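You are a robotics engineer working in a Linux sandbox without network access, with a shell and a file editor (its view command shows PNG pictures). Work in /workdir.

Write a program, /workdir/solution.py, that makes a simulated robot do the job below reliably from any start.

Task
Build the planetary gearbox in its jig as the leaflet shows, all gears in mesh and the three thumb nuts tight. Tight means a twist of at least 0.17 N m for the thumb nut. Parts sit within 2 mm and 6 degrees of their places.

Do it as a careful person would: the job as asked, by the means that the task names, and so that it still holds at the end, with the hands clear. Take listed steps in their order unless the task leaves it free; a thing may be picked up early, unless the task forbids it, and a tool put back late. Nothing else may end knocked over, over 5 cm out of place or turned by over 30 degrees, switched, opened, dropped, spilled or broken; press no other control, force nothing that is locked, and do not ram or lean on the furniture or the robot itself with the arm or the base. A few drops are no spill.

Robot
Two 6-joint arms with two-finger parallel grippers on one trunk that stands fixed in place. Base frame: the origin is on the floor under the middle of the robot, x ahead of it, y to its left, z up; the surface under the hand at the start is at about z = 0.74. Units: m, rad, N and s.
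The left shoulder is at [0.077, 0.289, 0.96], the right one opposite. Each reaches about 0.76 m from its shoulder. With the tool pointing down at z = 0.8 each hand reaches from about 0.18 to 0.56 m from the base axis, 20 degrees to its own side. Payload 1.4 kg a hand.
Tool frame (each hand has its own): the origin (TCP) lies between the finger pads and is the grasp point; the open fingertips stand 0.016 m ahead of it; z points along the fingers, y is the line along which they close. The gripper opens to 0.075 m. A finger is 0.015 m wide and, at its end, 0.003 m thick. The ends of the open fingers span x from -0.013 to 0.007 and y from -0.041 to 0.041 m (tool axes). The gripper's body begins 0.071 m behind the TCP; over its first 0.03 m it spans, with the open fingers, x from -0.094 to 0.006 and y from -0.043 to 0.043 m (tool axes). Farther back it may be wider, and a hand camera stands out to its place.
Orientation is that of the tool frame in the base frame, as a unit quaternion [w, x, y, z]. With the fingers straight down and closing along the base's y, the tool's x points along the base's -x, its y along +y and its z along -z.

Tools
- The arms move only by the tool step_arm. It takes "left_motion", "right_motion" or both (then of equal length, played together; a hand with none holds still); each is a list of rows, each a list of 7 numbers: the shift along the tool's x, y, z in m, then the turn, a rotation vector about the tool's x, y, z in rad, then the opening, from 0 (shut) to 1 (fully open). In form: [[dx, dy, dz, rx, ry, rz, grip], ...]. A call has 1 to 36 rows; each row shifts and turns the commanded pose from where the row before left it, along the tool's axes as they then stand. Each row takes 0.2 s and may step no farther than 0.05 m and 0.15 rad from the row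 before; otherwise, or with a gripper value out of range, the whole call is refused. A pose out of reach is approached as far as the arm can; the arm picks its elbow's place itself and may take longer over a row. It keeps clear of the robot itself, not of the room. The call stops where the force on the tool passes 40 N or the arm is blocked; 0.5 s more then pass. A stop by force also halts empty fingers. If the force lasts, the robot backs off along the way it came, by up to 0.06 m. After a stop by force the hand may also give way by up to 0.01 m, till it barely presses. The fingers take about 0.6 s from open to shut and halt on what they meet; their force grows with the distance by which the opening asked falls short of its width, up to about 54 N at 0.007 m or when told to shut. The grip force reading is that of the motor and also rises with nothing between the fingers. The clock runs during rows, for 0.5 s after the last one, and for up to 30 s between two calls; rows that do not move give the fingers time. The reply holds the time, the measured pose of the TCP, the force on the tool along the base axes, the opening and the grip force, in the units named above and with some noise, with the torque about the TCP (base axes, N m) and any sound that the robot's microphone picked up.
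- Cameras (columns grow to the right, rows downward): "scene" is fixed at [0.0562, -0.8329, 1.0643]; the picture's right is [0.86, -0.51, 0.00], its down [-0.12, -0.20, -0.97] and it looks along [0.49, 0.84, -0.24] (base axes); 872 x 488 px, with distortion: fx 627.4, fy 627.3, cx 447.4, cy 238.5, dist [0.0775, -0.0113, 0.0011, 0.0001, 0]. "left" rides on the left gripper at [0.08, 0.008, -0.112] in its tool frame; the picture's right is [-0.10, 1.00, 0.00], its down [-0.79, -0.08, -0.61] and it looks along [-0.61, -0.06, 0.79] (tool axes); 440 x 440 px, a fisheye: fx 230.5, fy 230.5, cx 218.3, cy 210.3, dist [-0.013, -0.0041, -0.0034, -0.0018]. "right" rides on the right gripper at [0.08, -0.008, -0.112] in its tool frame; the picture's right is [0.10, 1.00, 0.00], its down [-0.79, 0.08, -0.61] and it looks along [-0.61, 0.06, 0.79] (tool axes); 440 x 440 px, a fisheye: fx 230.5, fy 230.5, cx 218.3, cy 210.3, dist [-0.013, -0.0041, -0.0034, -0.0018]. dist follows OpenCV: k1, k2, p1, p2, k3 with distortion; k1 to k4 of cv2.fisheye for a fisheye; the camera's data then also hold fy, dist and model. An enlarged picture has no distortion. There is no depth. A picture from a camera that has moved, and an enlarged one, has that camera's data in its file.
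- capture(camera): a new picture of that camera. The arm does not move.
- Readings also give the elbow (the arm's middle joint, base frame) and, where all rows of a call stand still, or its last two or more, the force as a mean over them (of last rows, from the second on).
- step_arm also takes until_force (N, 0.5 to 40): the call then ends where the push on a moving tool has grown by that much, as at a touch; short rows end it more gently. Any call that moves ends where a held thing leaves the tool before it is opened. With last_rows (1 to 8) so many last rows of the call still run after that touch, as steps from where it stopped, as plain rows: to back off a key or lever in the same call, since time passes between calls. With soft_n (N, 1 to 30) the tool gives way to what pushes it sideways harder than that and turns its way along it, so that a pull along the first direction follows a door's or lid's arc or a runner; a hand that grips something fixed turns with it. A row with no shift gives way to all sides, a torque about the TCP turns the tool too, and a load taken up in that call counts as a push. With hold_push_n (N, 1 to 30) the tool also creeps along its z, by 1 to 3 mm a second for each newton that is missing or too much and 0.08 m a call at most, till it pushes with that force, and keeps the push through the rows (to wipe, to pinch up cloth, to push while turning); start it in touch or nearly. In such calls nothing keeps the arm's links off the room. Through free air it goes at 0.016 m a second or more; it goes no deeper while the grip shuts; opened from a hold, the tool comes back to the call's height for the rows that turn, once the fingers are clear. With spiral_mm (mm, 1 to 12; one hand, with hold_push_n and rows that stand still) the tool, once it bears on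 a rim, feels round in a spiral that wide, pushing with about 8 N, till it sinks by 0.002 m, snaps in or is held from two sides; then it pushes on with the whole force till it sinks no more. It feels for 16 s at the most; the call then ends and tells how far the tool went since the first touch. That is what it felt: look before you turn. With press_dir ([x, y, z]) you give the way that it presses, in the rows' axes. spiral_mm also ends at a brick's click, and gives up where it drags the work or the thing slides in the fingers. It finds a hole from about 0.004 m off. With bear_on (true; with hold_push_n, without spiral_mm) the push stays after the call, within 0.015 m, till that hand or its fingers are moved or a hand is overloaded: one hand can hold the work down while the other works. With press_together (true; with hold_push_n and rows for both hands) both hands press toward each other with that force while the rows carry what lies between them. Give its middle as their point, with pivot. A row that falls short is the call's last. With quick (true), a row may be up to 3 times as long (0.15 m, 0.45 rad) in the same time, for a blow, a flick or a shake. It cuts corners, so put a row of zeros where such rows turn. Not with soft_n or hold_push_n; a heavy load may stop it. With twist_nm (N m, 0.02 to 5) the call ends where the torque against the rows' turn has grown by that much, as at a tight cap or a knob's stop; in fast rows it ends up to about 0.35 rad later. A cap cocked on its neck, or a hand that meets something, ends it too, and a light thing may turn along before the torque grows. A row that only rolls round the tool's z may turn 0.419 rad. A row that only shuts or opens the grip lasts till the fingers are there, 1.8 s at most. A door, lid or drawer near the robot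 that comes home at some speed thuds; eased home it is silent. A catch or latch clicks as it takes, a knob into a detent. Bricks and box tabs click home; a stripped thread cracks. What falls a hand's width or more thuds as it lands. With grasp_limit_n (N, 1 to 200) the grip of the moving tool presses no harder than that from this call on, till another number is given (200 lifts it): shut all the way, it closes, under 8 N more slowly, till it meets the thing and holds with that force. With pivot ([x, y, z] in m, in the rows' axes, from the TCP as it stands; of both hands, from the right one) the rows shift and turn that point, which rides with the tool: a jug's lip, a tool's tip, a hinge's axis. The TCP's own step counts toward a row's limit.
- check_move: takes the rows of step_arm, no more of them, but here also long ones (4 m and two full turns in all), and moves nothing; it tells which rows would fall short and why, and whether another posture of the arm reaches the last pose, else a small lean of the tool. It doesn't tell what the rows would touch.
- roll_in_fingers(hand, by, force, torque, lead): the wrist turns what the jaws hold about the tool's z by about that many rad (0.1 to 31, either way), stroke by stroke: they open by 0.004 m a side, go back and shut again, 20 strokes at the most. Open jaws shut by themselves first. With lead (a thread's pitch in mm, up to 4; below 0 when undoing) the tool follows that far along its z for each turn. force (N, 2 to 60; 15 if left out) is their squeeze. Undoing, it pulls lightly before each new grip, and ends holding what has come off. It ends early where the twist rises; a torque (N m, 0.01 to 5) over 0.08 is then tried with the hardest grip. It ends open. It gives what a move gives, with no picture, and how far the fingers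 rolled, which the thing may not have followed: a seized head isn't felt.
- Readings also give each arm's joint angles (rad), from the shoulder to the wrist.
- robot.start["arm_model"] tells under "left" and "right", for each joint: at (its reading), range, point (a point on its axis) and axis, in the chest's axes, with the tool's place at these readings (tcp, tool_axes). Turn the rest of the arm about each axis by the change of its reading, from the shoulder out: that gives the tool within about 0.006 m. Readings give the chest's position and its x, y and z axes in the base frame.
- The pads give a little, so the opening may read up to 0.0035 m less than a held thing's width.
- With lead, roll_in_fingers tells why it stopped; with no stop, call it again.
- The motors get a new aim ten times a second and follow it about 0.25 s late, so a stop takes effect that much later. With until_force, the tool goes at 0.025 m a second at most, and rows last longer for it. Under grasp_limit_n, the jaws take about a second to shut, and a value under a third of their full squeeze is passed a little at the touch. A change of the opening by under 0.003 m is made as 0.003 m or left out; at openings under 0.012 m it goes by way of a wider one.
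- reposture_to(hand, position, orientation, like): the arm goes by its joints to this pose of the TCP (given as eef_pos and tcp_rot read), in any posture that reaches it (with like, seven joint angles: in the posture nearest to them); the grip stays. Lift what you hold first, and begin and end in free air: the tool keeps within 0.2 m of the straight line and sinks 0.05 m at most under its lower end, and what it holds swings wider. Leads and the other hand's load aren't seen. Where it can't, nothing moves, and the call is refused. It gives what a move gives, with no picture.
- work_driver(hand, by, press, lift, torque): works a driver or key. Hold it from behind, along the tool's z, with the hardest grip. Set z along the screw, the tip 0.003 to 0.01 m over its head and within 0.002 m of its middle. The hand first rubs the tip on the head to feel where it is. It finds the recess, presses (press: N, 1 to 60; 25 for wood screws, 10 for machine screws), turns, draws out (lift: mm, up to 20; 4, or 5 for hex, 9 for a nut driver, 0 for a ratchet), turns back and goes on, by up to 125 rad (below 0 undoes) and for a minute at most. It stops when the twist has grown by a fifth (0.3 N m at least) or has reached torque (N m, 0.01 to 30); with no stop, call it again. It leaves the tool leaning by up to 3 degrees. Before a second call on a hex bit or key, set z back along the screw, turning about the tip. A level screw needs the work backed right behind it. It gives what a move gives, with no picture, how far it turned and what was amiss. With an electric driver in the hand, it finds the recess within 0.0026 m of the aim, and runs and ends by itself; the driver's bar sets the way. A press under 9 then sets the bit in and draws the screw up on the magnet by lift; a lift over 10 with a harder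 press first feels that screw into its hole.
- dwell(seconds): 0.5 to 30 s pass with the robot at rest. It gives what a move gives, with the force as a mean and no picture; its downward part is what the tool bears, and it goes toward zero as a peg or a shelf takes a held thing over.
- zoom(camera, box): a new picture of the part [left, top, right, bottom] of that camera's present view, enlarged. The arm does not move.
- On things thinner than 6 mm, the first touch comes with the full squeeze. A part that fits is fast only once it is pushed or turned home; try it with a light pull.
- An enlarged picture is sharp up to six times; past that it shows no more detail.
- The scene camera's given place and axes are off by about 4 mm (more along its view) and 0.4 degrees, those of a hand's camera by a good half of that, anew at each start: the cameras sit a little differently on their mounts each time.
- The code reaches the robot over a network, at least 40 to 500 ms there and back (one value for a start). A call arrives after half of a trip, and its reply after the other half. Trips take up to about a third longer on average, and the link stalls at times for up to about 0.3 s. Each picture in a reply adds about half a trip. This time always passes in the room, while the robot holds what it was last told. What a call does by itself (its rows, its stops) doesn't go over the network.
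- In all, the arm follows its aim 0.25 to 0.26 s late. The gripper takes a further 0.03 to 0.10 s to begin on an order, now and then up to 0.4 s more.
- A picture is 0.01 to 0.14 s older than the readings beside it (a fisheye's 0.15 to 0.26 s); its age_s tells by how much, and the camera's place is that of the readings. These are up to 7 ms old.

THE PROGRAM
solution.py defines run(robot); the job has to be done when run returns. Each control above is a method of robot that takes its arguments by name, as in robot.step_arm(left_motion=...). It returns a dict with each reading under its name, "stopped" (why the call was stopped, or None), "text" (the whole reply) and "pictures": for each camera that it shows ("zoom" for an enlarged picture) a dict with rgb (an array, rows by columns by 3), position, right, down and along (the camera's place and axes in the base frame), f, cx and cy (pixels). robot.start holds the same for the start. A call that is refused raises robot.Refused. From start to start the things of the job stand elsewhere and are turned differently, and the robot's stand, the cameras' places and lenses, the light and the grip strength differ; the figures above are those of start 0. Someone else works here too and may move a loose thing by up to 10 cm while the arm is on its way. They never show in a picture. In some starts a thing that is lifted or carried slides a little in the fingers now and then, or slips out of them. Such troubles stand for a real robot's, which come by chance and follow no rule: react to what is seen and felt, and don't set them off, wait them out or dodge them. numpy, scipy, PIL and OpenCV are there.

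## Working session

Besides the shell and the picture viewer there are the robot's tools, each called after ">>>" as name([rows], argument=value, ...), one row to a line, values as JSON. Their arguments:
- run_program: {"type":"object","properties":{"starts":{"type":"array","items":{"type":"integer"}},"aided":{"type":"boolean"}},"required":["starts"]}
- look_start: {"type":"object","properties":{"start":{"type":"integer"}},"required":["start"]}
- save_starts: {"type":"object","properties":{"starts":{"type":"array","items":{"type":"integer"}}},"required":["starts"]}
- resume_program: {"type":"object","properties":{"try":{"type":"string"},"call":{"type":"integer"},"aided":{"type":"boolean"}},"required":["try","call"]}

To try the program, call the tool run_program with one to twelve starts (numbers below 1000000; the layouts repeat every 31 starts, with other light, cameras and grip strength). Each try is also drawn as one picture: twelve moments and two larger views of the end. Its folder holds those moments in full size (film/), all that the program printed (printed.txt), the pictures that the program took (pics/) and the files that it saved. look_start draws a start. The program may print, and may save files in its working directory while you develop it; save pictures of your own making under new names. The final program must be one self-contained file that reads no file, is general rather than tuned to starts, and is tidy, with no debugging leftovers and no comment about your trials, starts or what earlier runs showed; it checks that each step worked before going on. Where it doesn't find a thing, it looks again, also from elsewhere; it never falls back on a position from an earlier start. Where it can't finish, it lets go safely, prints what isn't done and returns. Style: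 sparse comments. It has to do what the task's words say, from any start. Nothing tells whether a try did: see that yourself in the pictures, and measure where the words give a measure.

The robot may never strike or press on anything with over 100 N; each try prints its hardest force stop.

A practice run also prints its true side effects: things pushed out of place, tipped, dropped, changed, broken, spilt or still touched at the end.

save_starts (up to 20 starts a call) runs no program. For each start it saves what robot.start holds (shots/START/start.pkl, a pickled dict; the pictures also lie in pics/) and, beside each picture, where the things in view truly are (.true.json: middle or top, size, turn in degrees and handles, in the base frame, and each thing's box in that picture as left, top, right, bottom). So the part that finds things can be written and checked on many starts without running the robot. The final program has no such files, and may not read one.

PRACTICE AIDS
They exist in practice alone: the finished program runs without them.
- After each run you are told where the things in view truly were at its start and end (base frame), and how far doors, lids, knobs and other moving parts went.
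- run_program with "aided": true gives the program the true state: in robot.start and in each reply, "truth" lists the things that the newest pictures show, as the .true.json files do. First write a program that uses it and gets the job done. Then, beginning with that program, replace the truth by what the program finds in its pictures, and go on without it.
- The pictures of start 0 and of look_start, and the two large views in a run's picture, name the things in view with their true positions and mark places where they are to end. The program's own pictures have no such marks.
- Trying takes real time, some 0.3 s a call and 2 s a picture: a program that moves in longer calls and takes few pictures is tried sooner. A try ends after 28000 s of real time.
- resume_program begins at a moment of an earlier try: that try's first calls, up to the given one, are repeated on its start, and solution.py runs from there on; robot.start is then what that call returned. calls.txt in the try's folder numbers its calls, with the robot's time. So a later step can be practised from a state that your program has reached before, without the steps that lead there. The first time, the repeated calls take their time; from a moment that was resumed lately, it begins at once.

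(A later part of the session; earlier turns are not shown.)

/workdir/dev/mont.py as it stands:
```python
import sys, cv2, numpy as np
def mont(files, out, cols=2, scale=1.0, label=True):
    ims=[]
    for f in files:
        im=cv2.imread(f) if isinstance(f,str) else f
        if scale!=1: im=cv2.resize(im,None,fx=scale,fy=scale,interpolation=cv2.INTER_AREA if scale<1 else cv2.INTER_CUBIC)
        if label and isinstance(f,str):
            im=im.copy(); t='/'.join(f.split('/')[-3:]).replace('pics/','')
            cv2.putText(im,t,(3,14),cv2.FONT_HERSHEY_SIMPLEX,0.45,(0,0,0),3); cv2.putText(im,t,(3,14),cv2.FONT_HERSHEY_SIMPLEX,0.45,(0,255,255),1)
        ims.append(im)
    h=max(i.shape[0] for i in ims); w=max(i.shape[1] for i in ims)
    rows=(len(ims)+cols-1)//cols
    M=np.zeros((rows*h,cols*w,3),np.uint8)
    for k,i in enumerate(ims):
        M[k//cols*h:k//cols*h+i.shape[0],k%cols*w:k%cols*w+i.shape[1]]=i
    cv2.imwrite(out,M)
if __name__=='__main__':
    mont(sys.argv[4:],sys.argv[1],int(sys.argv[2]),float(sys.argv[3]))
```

View /workdir/dev/a.png

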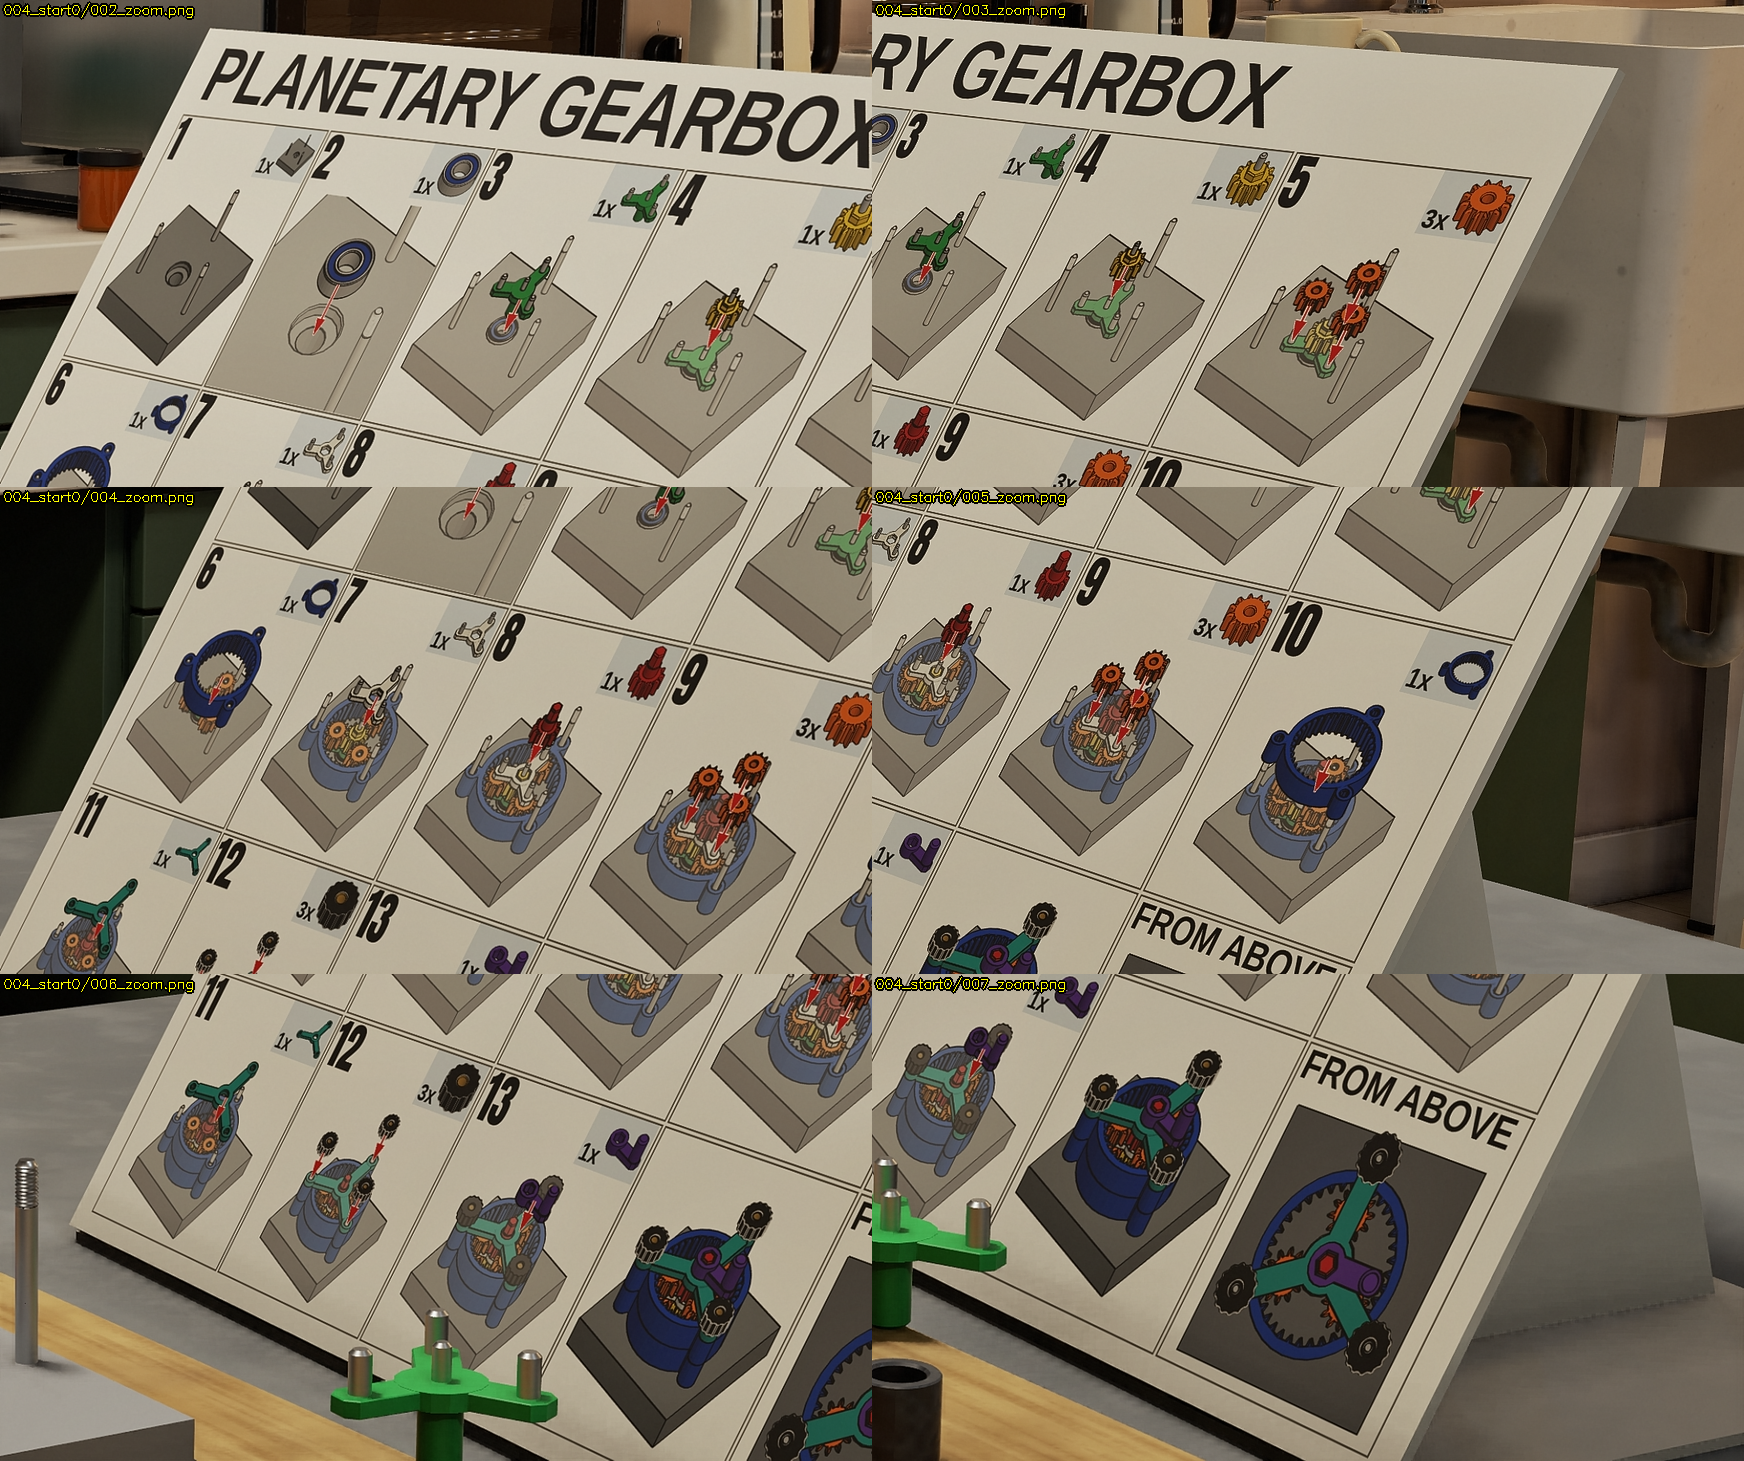

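View /workdir/dev/b.png

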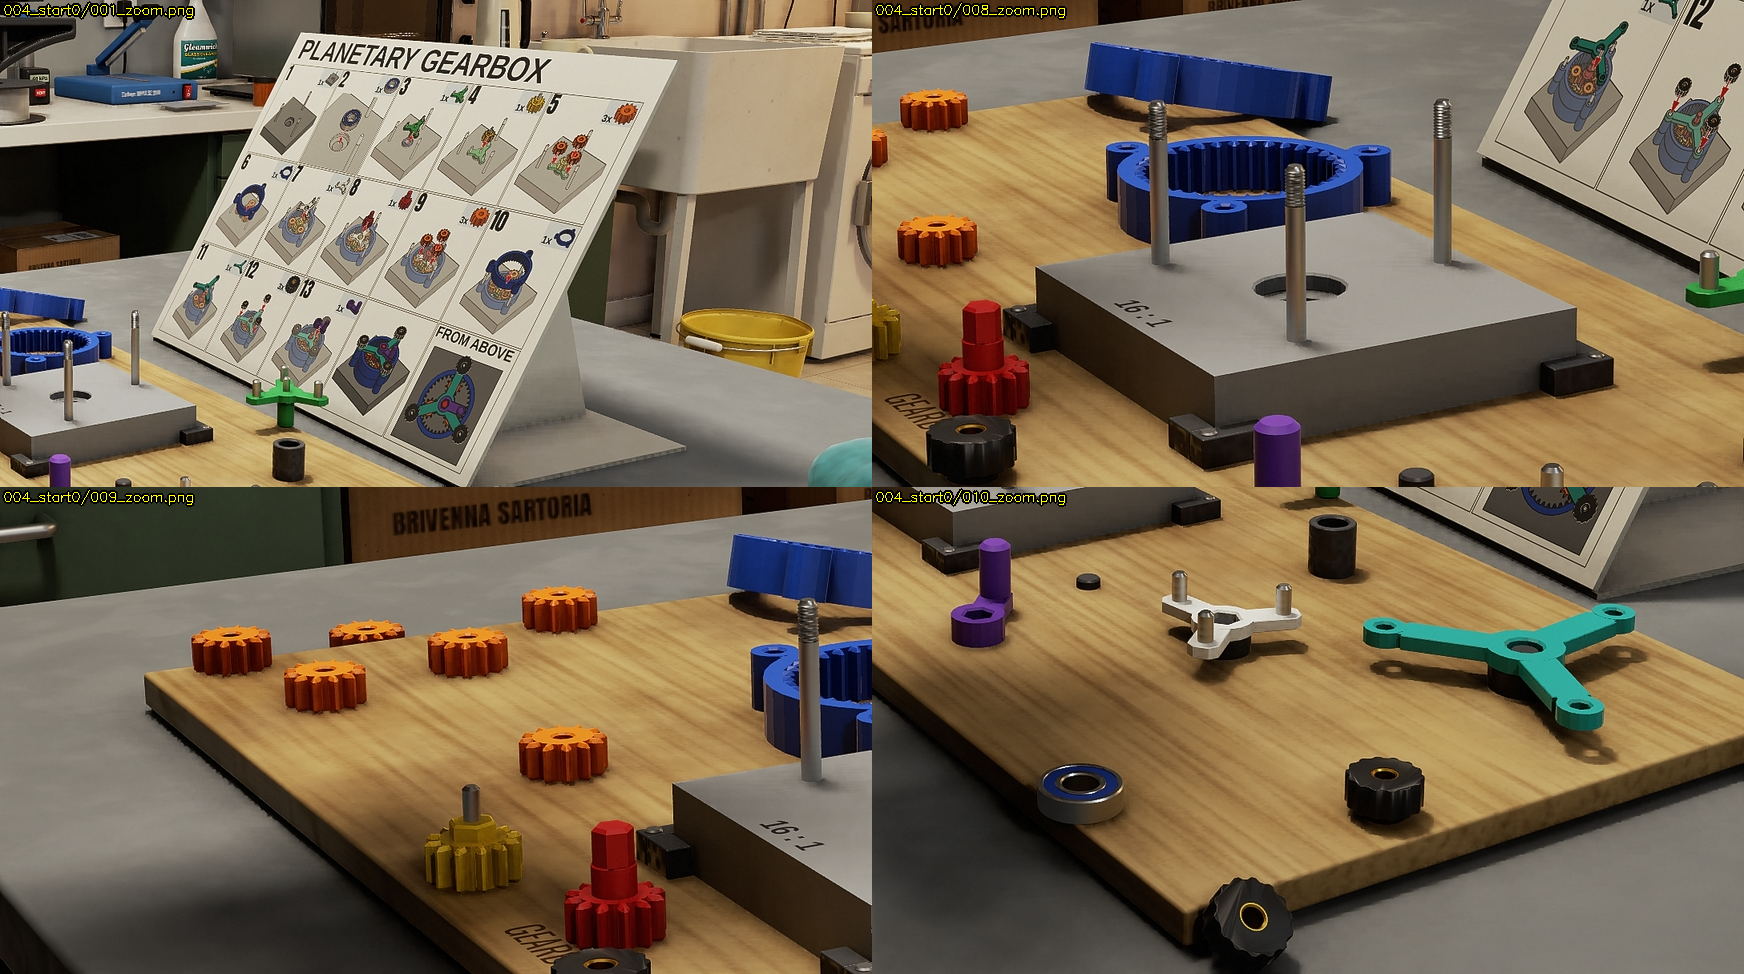

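```bash
cd /workdir && cat > dev/truth.py <<'E'
import json, glob
def truth(s):
    out=[]
    for c in ('scene','left','right'):
        for t in json.load(open(f'/workdir/shots/{s}/pics/000_{c}.true.json'))['things']:
            if not any(o['name']==t['name'] and o.get('centre')==t.get('centre') for o in out): out.append(t)
    return out
if __name__=='__main__':
    for s in list(range(34))+[62,63,64]:
        T=truth(s)
        odd=[(t['name'],t['centre'],t['tilt']) for t in T if t['tilt']>2]
        low=[(t['name'],t['centre'][2]) for t in T if t['tilt']<=2 and t['foot_top_z'][0]<0.75]
        print(s,len(T),'TILT',odd,'LOW',low)
    print(set(t['name'] for s in range(31) for t in truth(s)))
E
python3 dev/truth.py
```

```text
0 16 TILT [('ring gear', [0.61, 0.285, 0.764], 15), ('thumb nut', [0.369, -0.39, 0.75], 38)] LOW [('planet gear', 0.746)]
1 16 TILT [('middle sun gear', [0.335, -0.103, 0.753], 90), ('ring gear', [0.572, 0.378, 0.762], 13)] LOW [('planet gear', 0.746)]
2 16 TILT [('middle sun gear', [0.271, -0.074, 0.75], 125), ('input sun gear', [0.408, -0.38, 0.751], 112), ('planet gear', [0.294, 0.256, 0.753], 43)] LOW []
3 16 TILT [('middle sun gear', [0.339, -0.301, 0.759], 42), ('planet gear', [0.347, 0.243, 0.754], 53), ('planet gear', [0.347, 0.027, 0.754], 55)] LOW [('planet gear', 0.746)]
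4 16 TILT [('input sun gear', [0.389, -0.476, 0.751], 112), ('planet gear', [0.326, 0.03, 0.746], 180), ('planet gear', [0.49, 0.278, 0.753], 51)] LOW [('hand crank', 0.754)]
5 16 TILT [('middle sun gear', [0.418, -0.28, 0.75], 126), ('planet gear', [0.448, 0.235, 0.754], 57), ('planet gear', [0.466, 0.377, 0.754], 58)] LOW [('planet gear', 0.746)]
6 16 TILT [('planet gear', [0.447, 0.144, 0.754], 55), ('thumb nut', [0.445, -0.399, 0.75], 38)] LOW [('planet gear', 0.746)]
7 16 TILT [('planet gear', [0.397, 0.049, 0.753], 50), ('hand crank', [0.392, -0.259, 0.763], 28)] LOW [('planet gear', 0.746)]
8 16 TILT [('planet gear', [0.393, -0.001, 0.753], 90), ('ring gear', [0.66, 0.362, 0.76], 13), ('hand crank', [0.371, -0.27, 0.749], 92), ('thumb nut', [0.395, -0.054, 0.75], 38)] LOW [('planet gear', 0.746)]
9 16 TILT [('output carrier', [0.692, -0.188, 0.766], 56), ('middle sun gear', [0.439, -0.353, 0.759], 45), ('planet gear', [0.56, 0.28, 0.753], 41), ('ring gear', [0.663, 0.28, 0.762], 12), ('hand crank', [0.527, -0.45, 0.762], 21), ('thumb nut', [0.445, -0.313, 0.75], 38)] LOW []
10 16 TILT [('output carrier', [0.651, -0.227, 0.773], 56), ('planet gear', [0.397, 0.139, 0.753], 51)] LOW [('planet gear', 0.746)]
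11 16 TILT [('output carrier', [0.626, -0.14, 0.772], 3), ('middle sun gear', [0.367, -0.127, 0.75], 125), ('planet gear', [0.398, 0.156, 0.754], 58), ('ring gear', [0.667, 0.335, 0.758], 12), ('thumb nut', [0.395, -0.24, 0.75], 38)] LOW []
12 16 TILT [('input sun gear', [0.312, -0.286, 0.751], 112), ('hand crank', [0.471, -0.349, 0.761], 27)] LOW [('planet gear', 0.746), ('planet gear', 0.746)]
13 16 TILT [('planet gear', [0.444, 0.169, 0.754], 90), ('planet gear', [0.447, 0.034, 0.754], 56), ('ring gear', [0.661, 0.294, 0.759], 11)] LOW [('input sun gear', 0.756), ('planet gear', 0.746)]
14 16 TILT [('output carrier', [0.57, -0.057, 0.773], 4), ('planet gear', [0.416, 0.43, 0.753], 43), ('thumb nut', [0.345, -0.218, 0.75], 38)] LOW [('input sun gear', 0.756), ('hand crank', 0.754)]
15 16 TILT [('planet gear', [0.444, -0.029, 0.753], 42)] LOW [('planet gear', 0.746), ('thumb nut', 0.747)]
16 16 TILT [('planet gear', [0.446, 0.385, 0.753], 90), ('thumb nut', [0.344, -0.11, 0.75], 36)] LOW [('planet gear', 0.746)]
17 16 TILT [('ring gear', [0.509, 0.24, 0.76], 11)] LOW [('planet gear', 0.746)]
18 16 TILT [('output bearing', [0.45, -0.337, 0.752], 48), ('input sun gear', [0.307, -0.031, 0.751], 114)] LOW []
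19 16 TILT [] LOW [('planet gear', 0.746)]
20 16 TILT [('input sun gear', [0.511, -0.528, 0.751], 112), ('planet gear', [0.691, 0.232, 0.752], 38)] LOW [('planet gear', 0.746)]
21 16 TILT [('planet gear', [0.392, -0.054, 0.753], 90), ('thumb nut', [0.436, -0.489, 0.752], 60)] LOW [('output bearing', 0.744), ('planet gear', 0.746)]
22 16 TILT [('planet gear', [0.447, -0.071, 0.754], 53), ('planet gear', [0.447, 0.164, 0.754], 53), ('planet gear', [0.447, -0.237, 0.754], 50)] LOW [('hand crank', 0.754)]
23 16 TILT [] LOW [('input sun gear', 0.756), ('planet gear', 0.746), ('thumb nut', 0.747)]
24 16 TILT [('output bearing', [0.398, -0.104, 0.752], 47), ('output carrier', [0.639, -0.163, 0.773], 56), ('input sun gear', [0.354, -0.214, 0.751], 112), ('planet gear', [0.394, 0.203, 0.753], 90), ('planet gear', [0.393, 0.135, 0.752], 38), ('ring gear', [0.681, 0.267, 0.763], 12)] LOW [('planet gear', 0.746), ('thumb nut', 0.747)]
25 16 TILT [('output carrier', [0.547, -0.214, 0.773], 56)] LOW [('middle sun gear', 0.754)]
26 16 TILT [('planet gear', [0.446, 0.322, 0.753], 46), ('planet gear', [0.444, 0.076, 0.753], 42)] LOW [('hand crank', 0.754)]
27 16 TILT [('planet gear', [0.391, 0.177, 0.753], 90), ('ring gear', [0.685, 0.31, 0.758], 12)] LOW [('planet gear', 0.746), ('planet gear', 0.746)]
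28 16 TILT [('output bearing', [0.539, -0.435, 0.753], 55), ('ring gear', [0.628, 0.284, 0.761], 13)] LOW [('planet gear', 0.746), ('planet gear', 0.746)]
29 16 TILT [('input sun gear', [0.362, -0.276, 0.751], 112), ('planet gear', [0.396, 0.263, 0.753], 47), ('planet gear', [0.506, 0.295, 0.746], 180), ('ring gear', [0.675, 0.254, 0.76], 11)] LOW [('planet gear', 0.746), ('hand crank', 0.754)]
30 16 TILT [('planet gear', [0.46, 0.282, 0.753], 90), ('planet gear', [0.447, -0.049, 0.754], 54)] LOW [('planet gear', 0.746), ('thumb nut', 0.747)]
31 16 TILT [('ring gear', [0.61, 0.285, 0.764], 15), ('thumb nut', [0.369, -0.39, 0.75], 38)] LOW [('planet gear', 0.746)]
32 16 TILT [('middle sun gear', [0.335, -0.103, 0.753], 90), ('ring gear', [0.572, 0.378, 0.762], 13)] LOW [('planet gear', 0.746)]
33 16 TILT [('middle sun gear', [0.271, -0.074, 0.75], 125), ('input sun gear', [0.408, -0.38, 0.751], 112), ('planet gear', [0.294, 0.256, 0.753], 43)] LOW []
62 16 TILT [('ring gear', [0.61, 0.285, 0.764], 15), ('thumb nut', [0.369, -0.39, 0.75], 38)] LOW [('planet gear', 0.746)]
63 16 TILT [('middle sun gear', [0.335, -0.103, 0.753], 90), ('ring gear', [0.572, 0.378, 0.762], 13)] LOW [('planet gear', 0.746)]
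64 16 TILT [('middle sun gear', [0.271, -0.074, 0.75], 125), ('input sun gear', [0.408, -0.38, 0.751], 112), ('planet gear', [0.294, 0.256, 0.753], 43)] LOW []
{'gearbox spider', 'thumb nut', 'output carrier', 'middle carrier', 'input sun gear', 'middle sun gear', 'hand crank', 'planet gear', 'output bearing', 'ring gear'}
```

```bash
cd /workdir && python3 - <<'E'
import pickle, cv2, numpy as np, sys
sys.path.insert(0,'dev')
from mont import mont
ims=[]
for s in list(range(2,18)):
    d=pickle.load(open(f'shots/{s}/start.pkl','rb'))
    ims.append(d['pictures']['scene']['rgb'][:,:,::-1].copy())
mont(ims,'dev/a.png',4,0.55)
for s in list(range(34))+[62,63,64]:
    d=pickle.load(open(f'shots/{s}/start.pkl','rb'))
    p=d['pictures']['scene']; l=d['pictures']['left']
    print(s,p['position'],p['along'],p['f'],p['rgb'].shape,l['f'],l['rgb'].shape,d['left_eef_pos'],d['right_eef_pos'],d['chest position'])
E
```

```text
0 [ 0.0562 -0.8329  1.0643] [ 0.495   0.8362 -0.2363] 627.4 (488, 872, 3) 230.5 (440, 440, 3) [0.3169, 0.1036, 0.9778] [0.3016, -0.1441, 0.9777] [0.0001, 0.0001, 0.9599]
1 [ 0.2701 -0.7892  1.2067] [ 0.1773  0.9007 -0.3966] 617.1 (488, 872, 3) 230.5 (440, 440, 3) [0.2947, 0.1565, 1.024] [0.3184, -0.1049, 0.9777] [-0.0002, 0.0, 0.96]
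2 [0.0054 0.1545 2.1063] [ 0.3048 -0.1449 -0.9413] 657.6 (488, 872, 3) 230.5 (440, 440, 3) [0.2625, 0.0801, 1.0024] [0.3341, -0.2103, 0.9776] [-0.0, 0.0001, 0.9601]
3 [0.1668 0.0967 1.8385] [ 0.2187 -0.0488 -0.9746] 548.1 (488, 872, 3) 230.5 (440, 440, 3) [0.2818, 0.4319, 0.9759] [0.2377, -0.4926, 0.9773] [-0.0, -0.0, 0.9601]
4 [ 0.171  -0.0641  1.8541] [ 0.1758  0.0452 -0.9834] 549.7 (488, 872, 3) 230.5 (440, 440, 3) [0.2766, 0.4364, 0.9758] [0.3441, -0.1965, 0.9776] [0.0, -0.0001, 0.96]
5 [ 0.3539 -0.3178  1.8016] [ 0.1525  0.3162 -0.9363] 583.0 (488, 872, 3) 230.5 (440, 440, 3) [0.2988, 0.1493, 1.0173] [0.2775, -0.4405, 0.9766] [0.0, -0.0, 0.96]
6 [ 0.277  -0.2489  1.8622] [ 0.1563  0.1685 -0.9732] 594.6 (488, 872, 3) 230.5 (440, 440, 3) [0.2902, 0.4139, 1.0086] [0.222, -0.5062, 1.0092] [-0.0, -0.0, 0.9601]
7 [0.2124 0.0977 1.834 ] [ 0.2483 -0.1108 -0.9623] 541.4 (488, 872, 3) 230.5 (440, 440, 3) [0.2959, 0.4011, 0.9746] [0.2976, -0.2577, 0.9776] [-0.0001, -0.0001, 0.9599]
8 [0.3015 0.1273 1.8186] [ 0.2363 -0.0902 -0.9675] 657.6 (488, 872, 3) 230.5 (440, 440, 3) [0.301, 0.1448, 0.9777] [0.3064, -0.1321, 0.9779] [0.0, -0.0, 0.9599]
9 [ 0.3163 -0.3253  1.809 ] [ 0.1547  0.2582 -0.9536] 533.4 (488, 872, 3) 230.5 (440, 440, 3) [0.3113, 0.1195, 1.0045] [0.2478, -0.4764, 0.9775] [0.0, -0.0, 0.9599]
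10 [ 0.2015 -0.2815  1.8172] [ 0.2494  0.2435 -0.9373] 657.6 (488, 872, 3) 230.5 (440, 440, 3) [0.2753, 0.4389, 0.9756] [0.2426, -0.4817, 0.9766] [0.0, -0.0001, 0.9599]
11 [ 0.2485 -0.8835  1.1003] [ 0.26    0.9228 -0.2844] 604.1 (488, 872, 3) 230.5 (440, 440, 3) [0.2969, 0.1557, 0.9774] [0.2932, -0.1604, 0.9778] [-0.0001, -0.0001, 0.96]
12 [0.2277 0.2571 1.8301] [ 0.1326 -0.2217 -0.966 ] 545.4 (488, 872, 3) 230.5 (440, 440, 3) [0.2473, 0.4777, 0.9762] [0.2732, -0.4457, 0.9765] [0.0, -0.0, 0.9599]
13 [0.3132 0.2094 1.8188] [ 0.2049 -0.2952 -0.9332] 525.5 (488, 872, 3) 230.5 (440, 440, 3) [0.2979, 0.403, 0.9759] [0.3013, -0.2553, 1.0115] [0.0001, -0.0, 0.96]
14 [ 0.109  -0.7526  1.0732] [ 0.3875  0.8865 -0.253 ] 610.4 (488, 872, 3) 230.5 (440, 440, 3) [0.3066, 0.1298, 0.9781] [0.2533, -0.1013, 1.0263] [0.0001, 0.0001, 0.9601]
15 [0.3755 0.3112 1.7647] [ 0.1265 -0.2325 -0.9643] 510.3 (488, 872, 3) 230.5 (440, 440, 3) [0.3432, 0.1944, 0.9778] [0.3036, -0.1389, 0.9778] [0.0001, -0.0001, 0.9599]
16 [-0.006   0.855   1.7594] [ 0.3686 -0.5896 -0.7187] 657.6 (488, 872, 3) 230.5 (440, 440, 3) [0.2521, 0.1054, 1.0299] [0.32, -0.0953, 0.9778] [-0.0002, 0.0, 0.9599]
17 [-0.0747 -0.1451  2.171 ] [ 0.3017  0.0616 -0.9514] 657.6 (488, 872, 3) 230.5 (440, 440, 3) [0.3076, 0.3729, 0.9757] [0.2819, -0.2768, 0.9774] [-0.0, -0.0, 0.96]
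18 [ 0.2971 -0.8445  1.1449] [ 0.1204  0.934  -0.3365] 588.6 (488, 872, 3) 230.5 (440, 440, 3) [0.2735, 0.4394, 1.0105] [0.3075, -0.1322, 0.9781] [0.0, 0.0, 0.96]
19 [ 0.4699 -0.8277  1.3848] [-0.0214  0.7676 -0.6406] 519.0 (488, 872, 3) 230.5 (440, 440, 3) [0.2952, 0.4074, 0.9753] [0.2985, -0.2585, 0.9986] [-0.0001, -0.0001, 0.9601]
20 [ 0.3007 -0.287   1.8561] [ 0.112   0.1302 -0.9851] 468.0 (488, 872, 3) 230.5 (440, 440, 3) [0.2936, 0.4078, 0.9995] [0.3217, -0.2289, 0.9777] [-0.0001, -0.0001, 0.96]
21 [0.192  0.4441 1.7085] [ 0.2505 -0.5312 -0.8094] 528.4 (488, 872, 3) 230.5 (440, 440, 3) [0.2994, 0.3965, 0.9765] [0.2053, -0.5146, 0.9767] [-0.0002, -0.0001, 0.9601]
22 [ 0.2135 -0.1926  1.868 ] [ 0.2322  0.1698 -0.9577] 657.6 (488, 872, 3) 230.5 (440, 440, 3) [0.2938, 0.4119, 0.9777] [0.2173, -0.5024, 1.0283] [-0.0, -0.0, 0.9599]
23 [ 0.1168 -0.0444  1.8353] [ 0.3812  0.0461 -0.9233] 657.6 (488, 872, 3) 230.5 (440, 440, 3) [0.2959, 0.4026, 0.9741] [0.2109, -0.5106, 0.9774] [-0.0, 0.0001, 0.96]
24 [0.2643 0.1325 1.8412] [ 0.1317 -0.1433 -0.9809] 480.6 (488, 872, 3) 230.5 (440, 440, 3) [0.2612, 0.4585, 1.0084] [0.3021, -0.1428, 1.0032] [0.0, -0.0, 0.96]
25 [-0.1022 -1.0529  1.5583] [ 0.3467  0.7366 -0.5807] 657.6 (488, 872, 3) 230.5 (440, 440, 3) [0.2738, 0.0232, 0.9778] [0.3521, -0.2218, 0.978] [0.0001, 0.0001, 0.96]
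26 [ 0.337  -0.1873  1.8312] [ 0.1154  0.2298 -0.9664] 568.6 (488, 872, 3) 230.5 (440, 440, 3) [0.327, 0.2219, 0.9778] [0.2758, -0.4401, 0.9965] [-0.0001, 0.0001, 0.9598]
27 [ 0.3138 -0.3355  1.8025] [ 0.1204  0.302  -0.9457] 451.5 (488, 872, 3) 230.5 (440, 440, 3) [0.3071, 0.1348, 0.9776] [0.2476, -0.4776, 0.9764] [-0.0, 0.0001, 0.96]
28 [ 0.3235 -0.6197  1.6781] [ 0.1464  0.5463 -0.8247] 501.0 (488, 872, 3) 230.5 (440, 440, 3) [0.3143, 0.1086, 0.9779] [0.2313, -0.4916, 0.9773] [-0.0001, -0.0001, 0.9601]
29 [ 0.2533 -0.0491  1.8776] [ 0.1376  0.0565 -0.9889] 526.4 (488, 872, 3) 230.5 (440, 440, 3) [0.2897, 0.419, 0.9759] [0.2248, -0.5019, 0.9772] [0.0002, -0.0001, 0.9599]
30 [0.2827 0.0818 1.8294] [ 0.1765 -0.1165 -0.9774] 508.6 (488, 872, 3) 230.5 (440, 440, 3) [0.3143, 0.1125, 0.9778] [0.2453, -0.4854, 1.009] [-0.0, -0.0, 0.96]
31 [0.1396 0.9846 1.6108] [ 0.2386 -0.7487 -0.6185] 657.6 (488, 872, 3) 230.5 (440, 440, 3) [0.3199, 0.0986, 0.9776] [0.3014, -0.1443, 0.9777] [-0.0, 0.0, 0.9602]
32 [-0.0702  0.9899  1.6151] [ 0.3593 -0.721  -0.5926] 657.6 (488, 872, 3) 230.5 (440, 440, 3) [0.2941, 0.1572, 0.9776] [0.3024, -0.1409, 0.9777] [-0.0001, 0.0001, 0.96]
33 [ 0.0866 -0.8751  1.7612] [ 0.2766  0.6288 -0.7267] 657.6 (488, 872, 3) 230.5 (440, 440, 3) [0.2556, 0.1, 1.0088] [0.2899, -0.1653, 1.002] [-0.0001, -0.0, 0.96]
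62 [0.1547 0.2728 1.7781] [ 0.29   -0.2642 -0.9198] 646.8 (488, 872, 3) 230.5 (440, 440, 3) [0.2763, 0.4375, 0.9755] [0.3351, -0.2094, 0.9776] [0.0001, 0.0, 0.9599]
63 [-0.0342  0.6919  1.3918] [ 0.4552 -0.6687 -0.5879] 657.6 (488, 872, 3) 230.5 (440, 440, 3) [0.292, 0.1613, 0.9778] [0.3118, -0.1194, 0.9779] [-0.0001, 0.0, 0.9602]
64 [ 0.1179 -1.0585  1.5229] [ 0.233   0.7884 -0.5693] 657.6 (488, 872, 3) 230.5 (440, 440, 3) [0.3158, 0.1129, 0.9775] [0.3001, -0.146, 1.013] [0.0, 0.0001, 0.96]
```

View /workdir/dev/a.png

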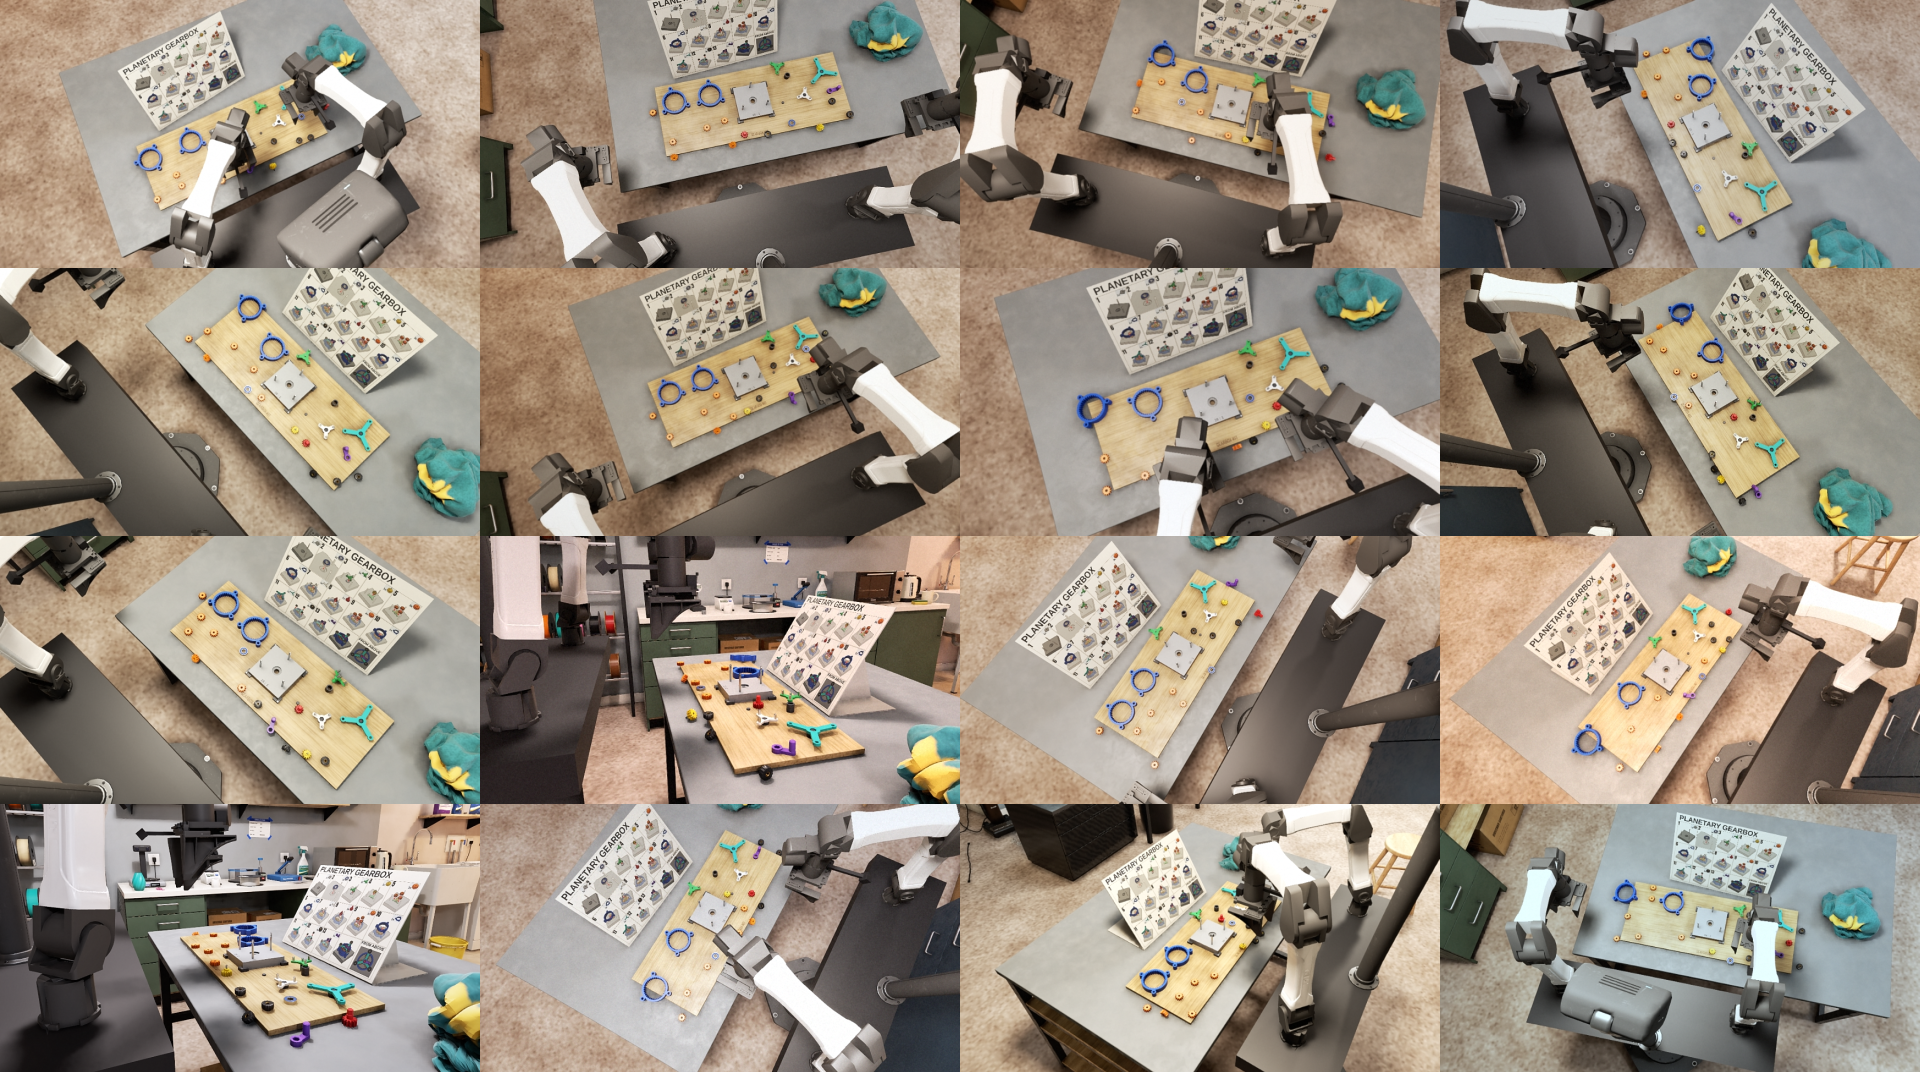

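```bash
cd /workdir && cat > solution.py <<'E'
import numpy as np, time, os
from scipy.spatial.transform import Rotation as Rot
def q2R(q): return Rot.from_quat([q[1],q[2],q[3],q[0]]).as_matrix()
def run(robot):
    print(os.getcwd(), os.cpu_count())
    t=time.time()
    r=robot.step_arm(right_motion=[[0,0,0.02,0,0,0,1]]*2)
    print(time.time()-t); t=time.time()
    print(r["text"]); print(list(r.keys()), {k:v['rgb'].shape for k,v in r['pictures'].items()})
    r=robot.dwell(seconds=1)
    print(time.time()-t); t=time.time()
    print(r["text"])
    for i in range(3):
        r=robot.step_arm(right_motion=[[0,0,0,0,0,0,1]])
        print(time.time()-t, r['time'], r['right_eef_pos'], r['right_tcp_rot']); t=time.time()
    for i in range(10):
        r=robot.step_arm(right_motion=[[0.001,0,0,0,0,0,1]])
        print(time.time()-t, r['time'], r['right_eef_pos'], r['right_tcp_rot'], r['right_wrist_force']); t=time.time()
    for i in range(10):
        r=robot.step_arm(right_motion=[[0,0.001,0,0,0,0,1]])
        print(time.time()-t, r['time'], r['right_eef_pos'], r['right_tcp_rot'], r['right_wrist_force']); t=time.time()
    r=robot.capture(camera="right")
    print(time.time()-t); t=time.time()
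    print(r["text"], list(r.keys()))
    r=robot.zoom(camera="right",box=[140,130,300,290])
    print(time.time()-t); t=time.time()
    p=r["pictures"]["zoom"]
    print(r["text"],{a:(b if a!='rgb' else b.shape) for a,b in p.items()})
    r=robot.zoom(camera="right",box=[60,50,380,370])
    print(time.time()-t); t=time.time()
    p=r["pictures"]["zoom"]
    print(r["text"],{a:(b if a!='rgb' else b.shape) for a,b in p.items()})
    r=robot.zoom(camera="right",box=[280,100,360,180])
    print(time.time()-t); t=time.time()
    p=r["pictures"]["zoom"]
    print(r["text"],{a:(b if a!='rgb' else b.shape) for a,b in p.items()})
    r=robot.zoom(camera="right",box=[180,170,260,210])
    print(time.time()-t); t=time.time()
    p=r["pictures"]["zoom"]
    print(r["text"],{a:(b if a!='rgb' else b.shape) for a,b in p.items()})
    r=robot.check_move(right_motion=[[-0.3,0,0.1,0,0,0,1],[-0.2,0,0,0,0,0,1]])
    print(time.time()-t); t=time.time()
    print(r)
E
```

```text
(no output)
```

>>> run_program(starts=[0])

```text
start 0: the program ran to its end; ended at 24 s after 31 calls; force stops 0; side effects: none; picture: runs/005_start0/film.png
truly, at the start (base frame, m): output bearing middle [0.363, -0.307, 0.758], turned -96.0 degrees; output carrier middle [0.615, -0.1, 0.772], turned 86.0 degrees; middle carrier middle [0.48, -0.227, 0.77], turned -110.0 degrees; middle sun gear middle [0.373, 0.047, 0.768], turned 140.0 degrees; input sun gear middle [0.388, -0.019, 0.77], turned 109.0 degrees; planet gear middle [0.445, 0.346, 0.746], turned -27.0 degrees; planet gear middle [0.505, 0.306, 0.76], turned 88.0 degrees; planet gear middle [0.397, 0.248, 0.76], turned 176.0 degrees; planet gear middle [0.384, 0.31, 0.76], turned 31.0 degrees; planet gear middle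 [0.454, 0.265, 0.76], turned 156.0 degrees; planet gear middle [0.435, 0.132, 0.76], turned 73.0 degrees; ring gear middle [0.61, 0.285, 0.764], turned 135.0 degrees; ring gear middle [0.556, 0.119, 0.764], turned -94.0 degrees; gearbox spider middle [0.563, -0.308, 0.767], turned -82.0 degrees; hand crank middle [0.409, -0.158, 0.768], turned 48.0 degrees; thumb nut middle [0.369, -0.39, 0.75], turned 114.0 degrees
truly, at the end (base frame, m): output bearing middle [0.363, -0.307, 0.758], turned -96.0 degrees; output carrier middle [0.615, -0.1, 0.772], turned 86.0 degrees; middle carrier middle [0.48, -0.227, 0.77], turned -110.0 degrees; middle sun gear middle [0.373, 0.047, 0.768], turned 140.0 degrees; input sun gear middle [0.388, -0.019, 0.77], turned 109.0 degrees; planet gear middle [0.445, 0.346, 0.746], turned -27.0 degrees; planet gear middle [0.505, 0.306, 0.76], turned 88.0 degrees; planet gear middle [0.397, 0.248, 0.76], turned 176.0 degrees; planet gear middle [0.384, 0.31, 0.76], turned 31.0 degrees; planet gear middle [0.454, 0.265, 0.76], turned 156.0 degrees; planet gear middle [0.435, 0.132, 0.76], turned 73.0 degrees; ring gear middle [0.61, 0.285, 0.764], turned 135.0 degrees; ring gear middle [0.556, 0.119, 0.764], turned -94.0 degrees; gearbox spider middle [0.563, -0.308, 0.767], turned -82.0 degrees; hand crank middle [0.409, -0.158, 0.768], turned 48.0 degrees; thumb nut middle [0.369, -0.39, 0.75], turned 114.0 degrees
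 -0.1413, 0.9376] [0.0, -0.003, 1.0, 0.003] [-0.3, 0.5, -1.0]
0.4377760887145996 17.0 [0.2905, -0.1403, 0.9376] [0.001, -0.003, 1.0, 0.003] [-1.9, -1.8, -0.1]
0.47637224197387695 17.9 [0.291, -0.1391, 0.9382] [0.002, -0.003, 1.0, 0.004] [-2.4, -1.6, -0.9]
0.4213216304779053 18.8 [0.291, -0.1374, 0.9378] [0.002, -0.003, 1.0, 0.004] [-0.4, -0.7, 0.2]
0.4207336902618408 19.6 [0.2911, -0.1374, 0.9378] [0.002, -0.003, 1.0, 0.004] [-1.7, -0.8, -1.1]
0.43341708183288574 20.5 [0.292, -0.1366, 0.9378] [0.002, -0.003, 1.0, 0.004] [-2.3, -1.9, -1.9]
0.7351944446563721 21.3 [0.2924, -0.1353, 0.9381] [0.003, -0.003, 1.0, 0.004] [-2.0, -0.6, -1.3]
0.4666280746459961 22.2 [0.2921, -0.1343, 0.9382] [0.003, -0.003, 1.0, 0.005] [-1.7, -1.2, -0.5]
0.663200855255127
taken ['stopped', 'text', 'taken', 'pictures']
0.5300886631011963
2.51 times; it has an f, cx and cy of its own {'position': array([ 0.213 , -0.1428,  1.0486]), 'right': array([-0.1017,  0.9948,  0.0085]), 'down': array([0.7842, 0.075 , 0.6161]), 'along': array([ 0.6122,  0.0693, -0.7876]), 'f': 578.7, 'cx': 214.7, 'cy': 220.6, 'age_s': 0.236, 'rgb': (440, 440, 3)}
0.6618320941925049
0.85 times; it has an f, cx and cy of its own {'position': array([ 0.213 , -0.1428,  1.0486]), 'right': array([-0.1017,  0.9948,  0.0085]), 'down': array([0.7842, 0.075 , 0.6161]), 'along': array([ 0.6123,  0.0693, -0.7876]), 'f': 196.3, 'cx': 215.8, 'cy': 220.4, 'age_s': 0.237, 'rgb': (440, 440, 3)}
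0.44589877128601074
3.70 times; it has an f, cx and cy of its own {'position': array([ 0.213 , -0.1428,  1.0486]), 'right': array([-0.1017,  0.9948,  0.0085]), 'down': array([0.7841, 0.075 , 0.6162]), 'along': array([ 0.6123,  0.0693, -0.7876]), 'f': 851.8, 'cx': -235.4, 'cy': 540.2, 'age_s': 0.224, 'rgb': (440, 440, 3)}
0.45303773880004883
5.38 times; it has an f, cx and cy of its own {'position': array([ 0.2131, -0.1428,  1.0486]), 'right': array([-0.1018,  0.9948,  0.0085]), 'down': array([0.7841, 0.075 , 0.6162]), 'along': array([ 0.6123,  0.0693, -0.7876]), 'f': 1241.0, 'cx': 210.2, 'cy': 331.4, 'age_s': 0.218, 'rgb': (440, 440, 3)}
0.15295100212097168
{'stopped': None, 'text': 'right hand would fall short: row 1, 2 (row 1: joint 4 at its end (1 is at the shoulder); short by 0.091 m and 0.0 rad; no clear posture reaches the last pose from here)', 'right hand would fall short': 'row 1, 2 (row 1: joint 4 at its end (1 is at the shoulder); short by 0.091 m and 0.0 rad; no clear posture reaches the last pose from here)', 'pictures': {}}
```

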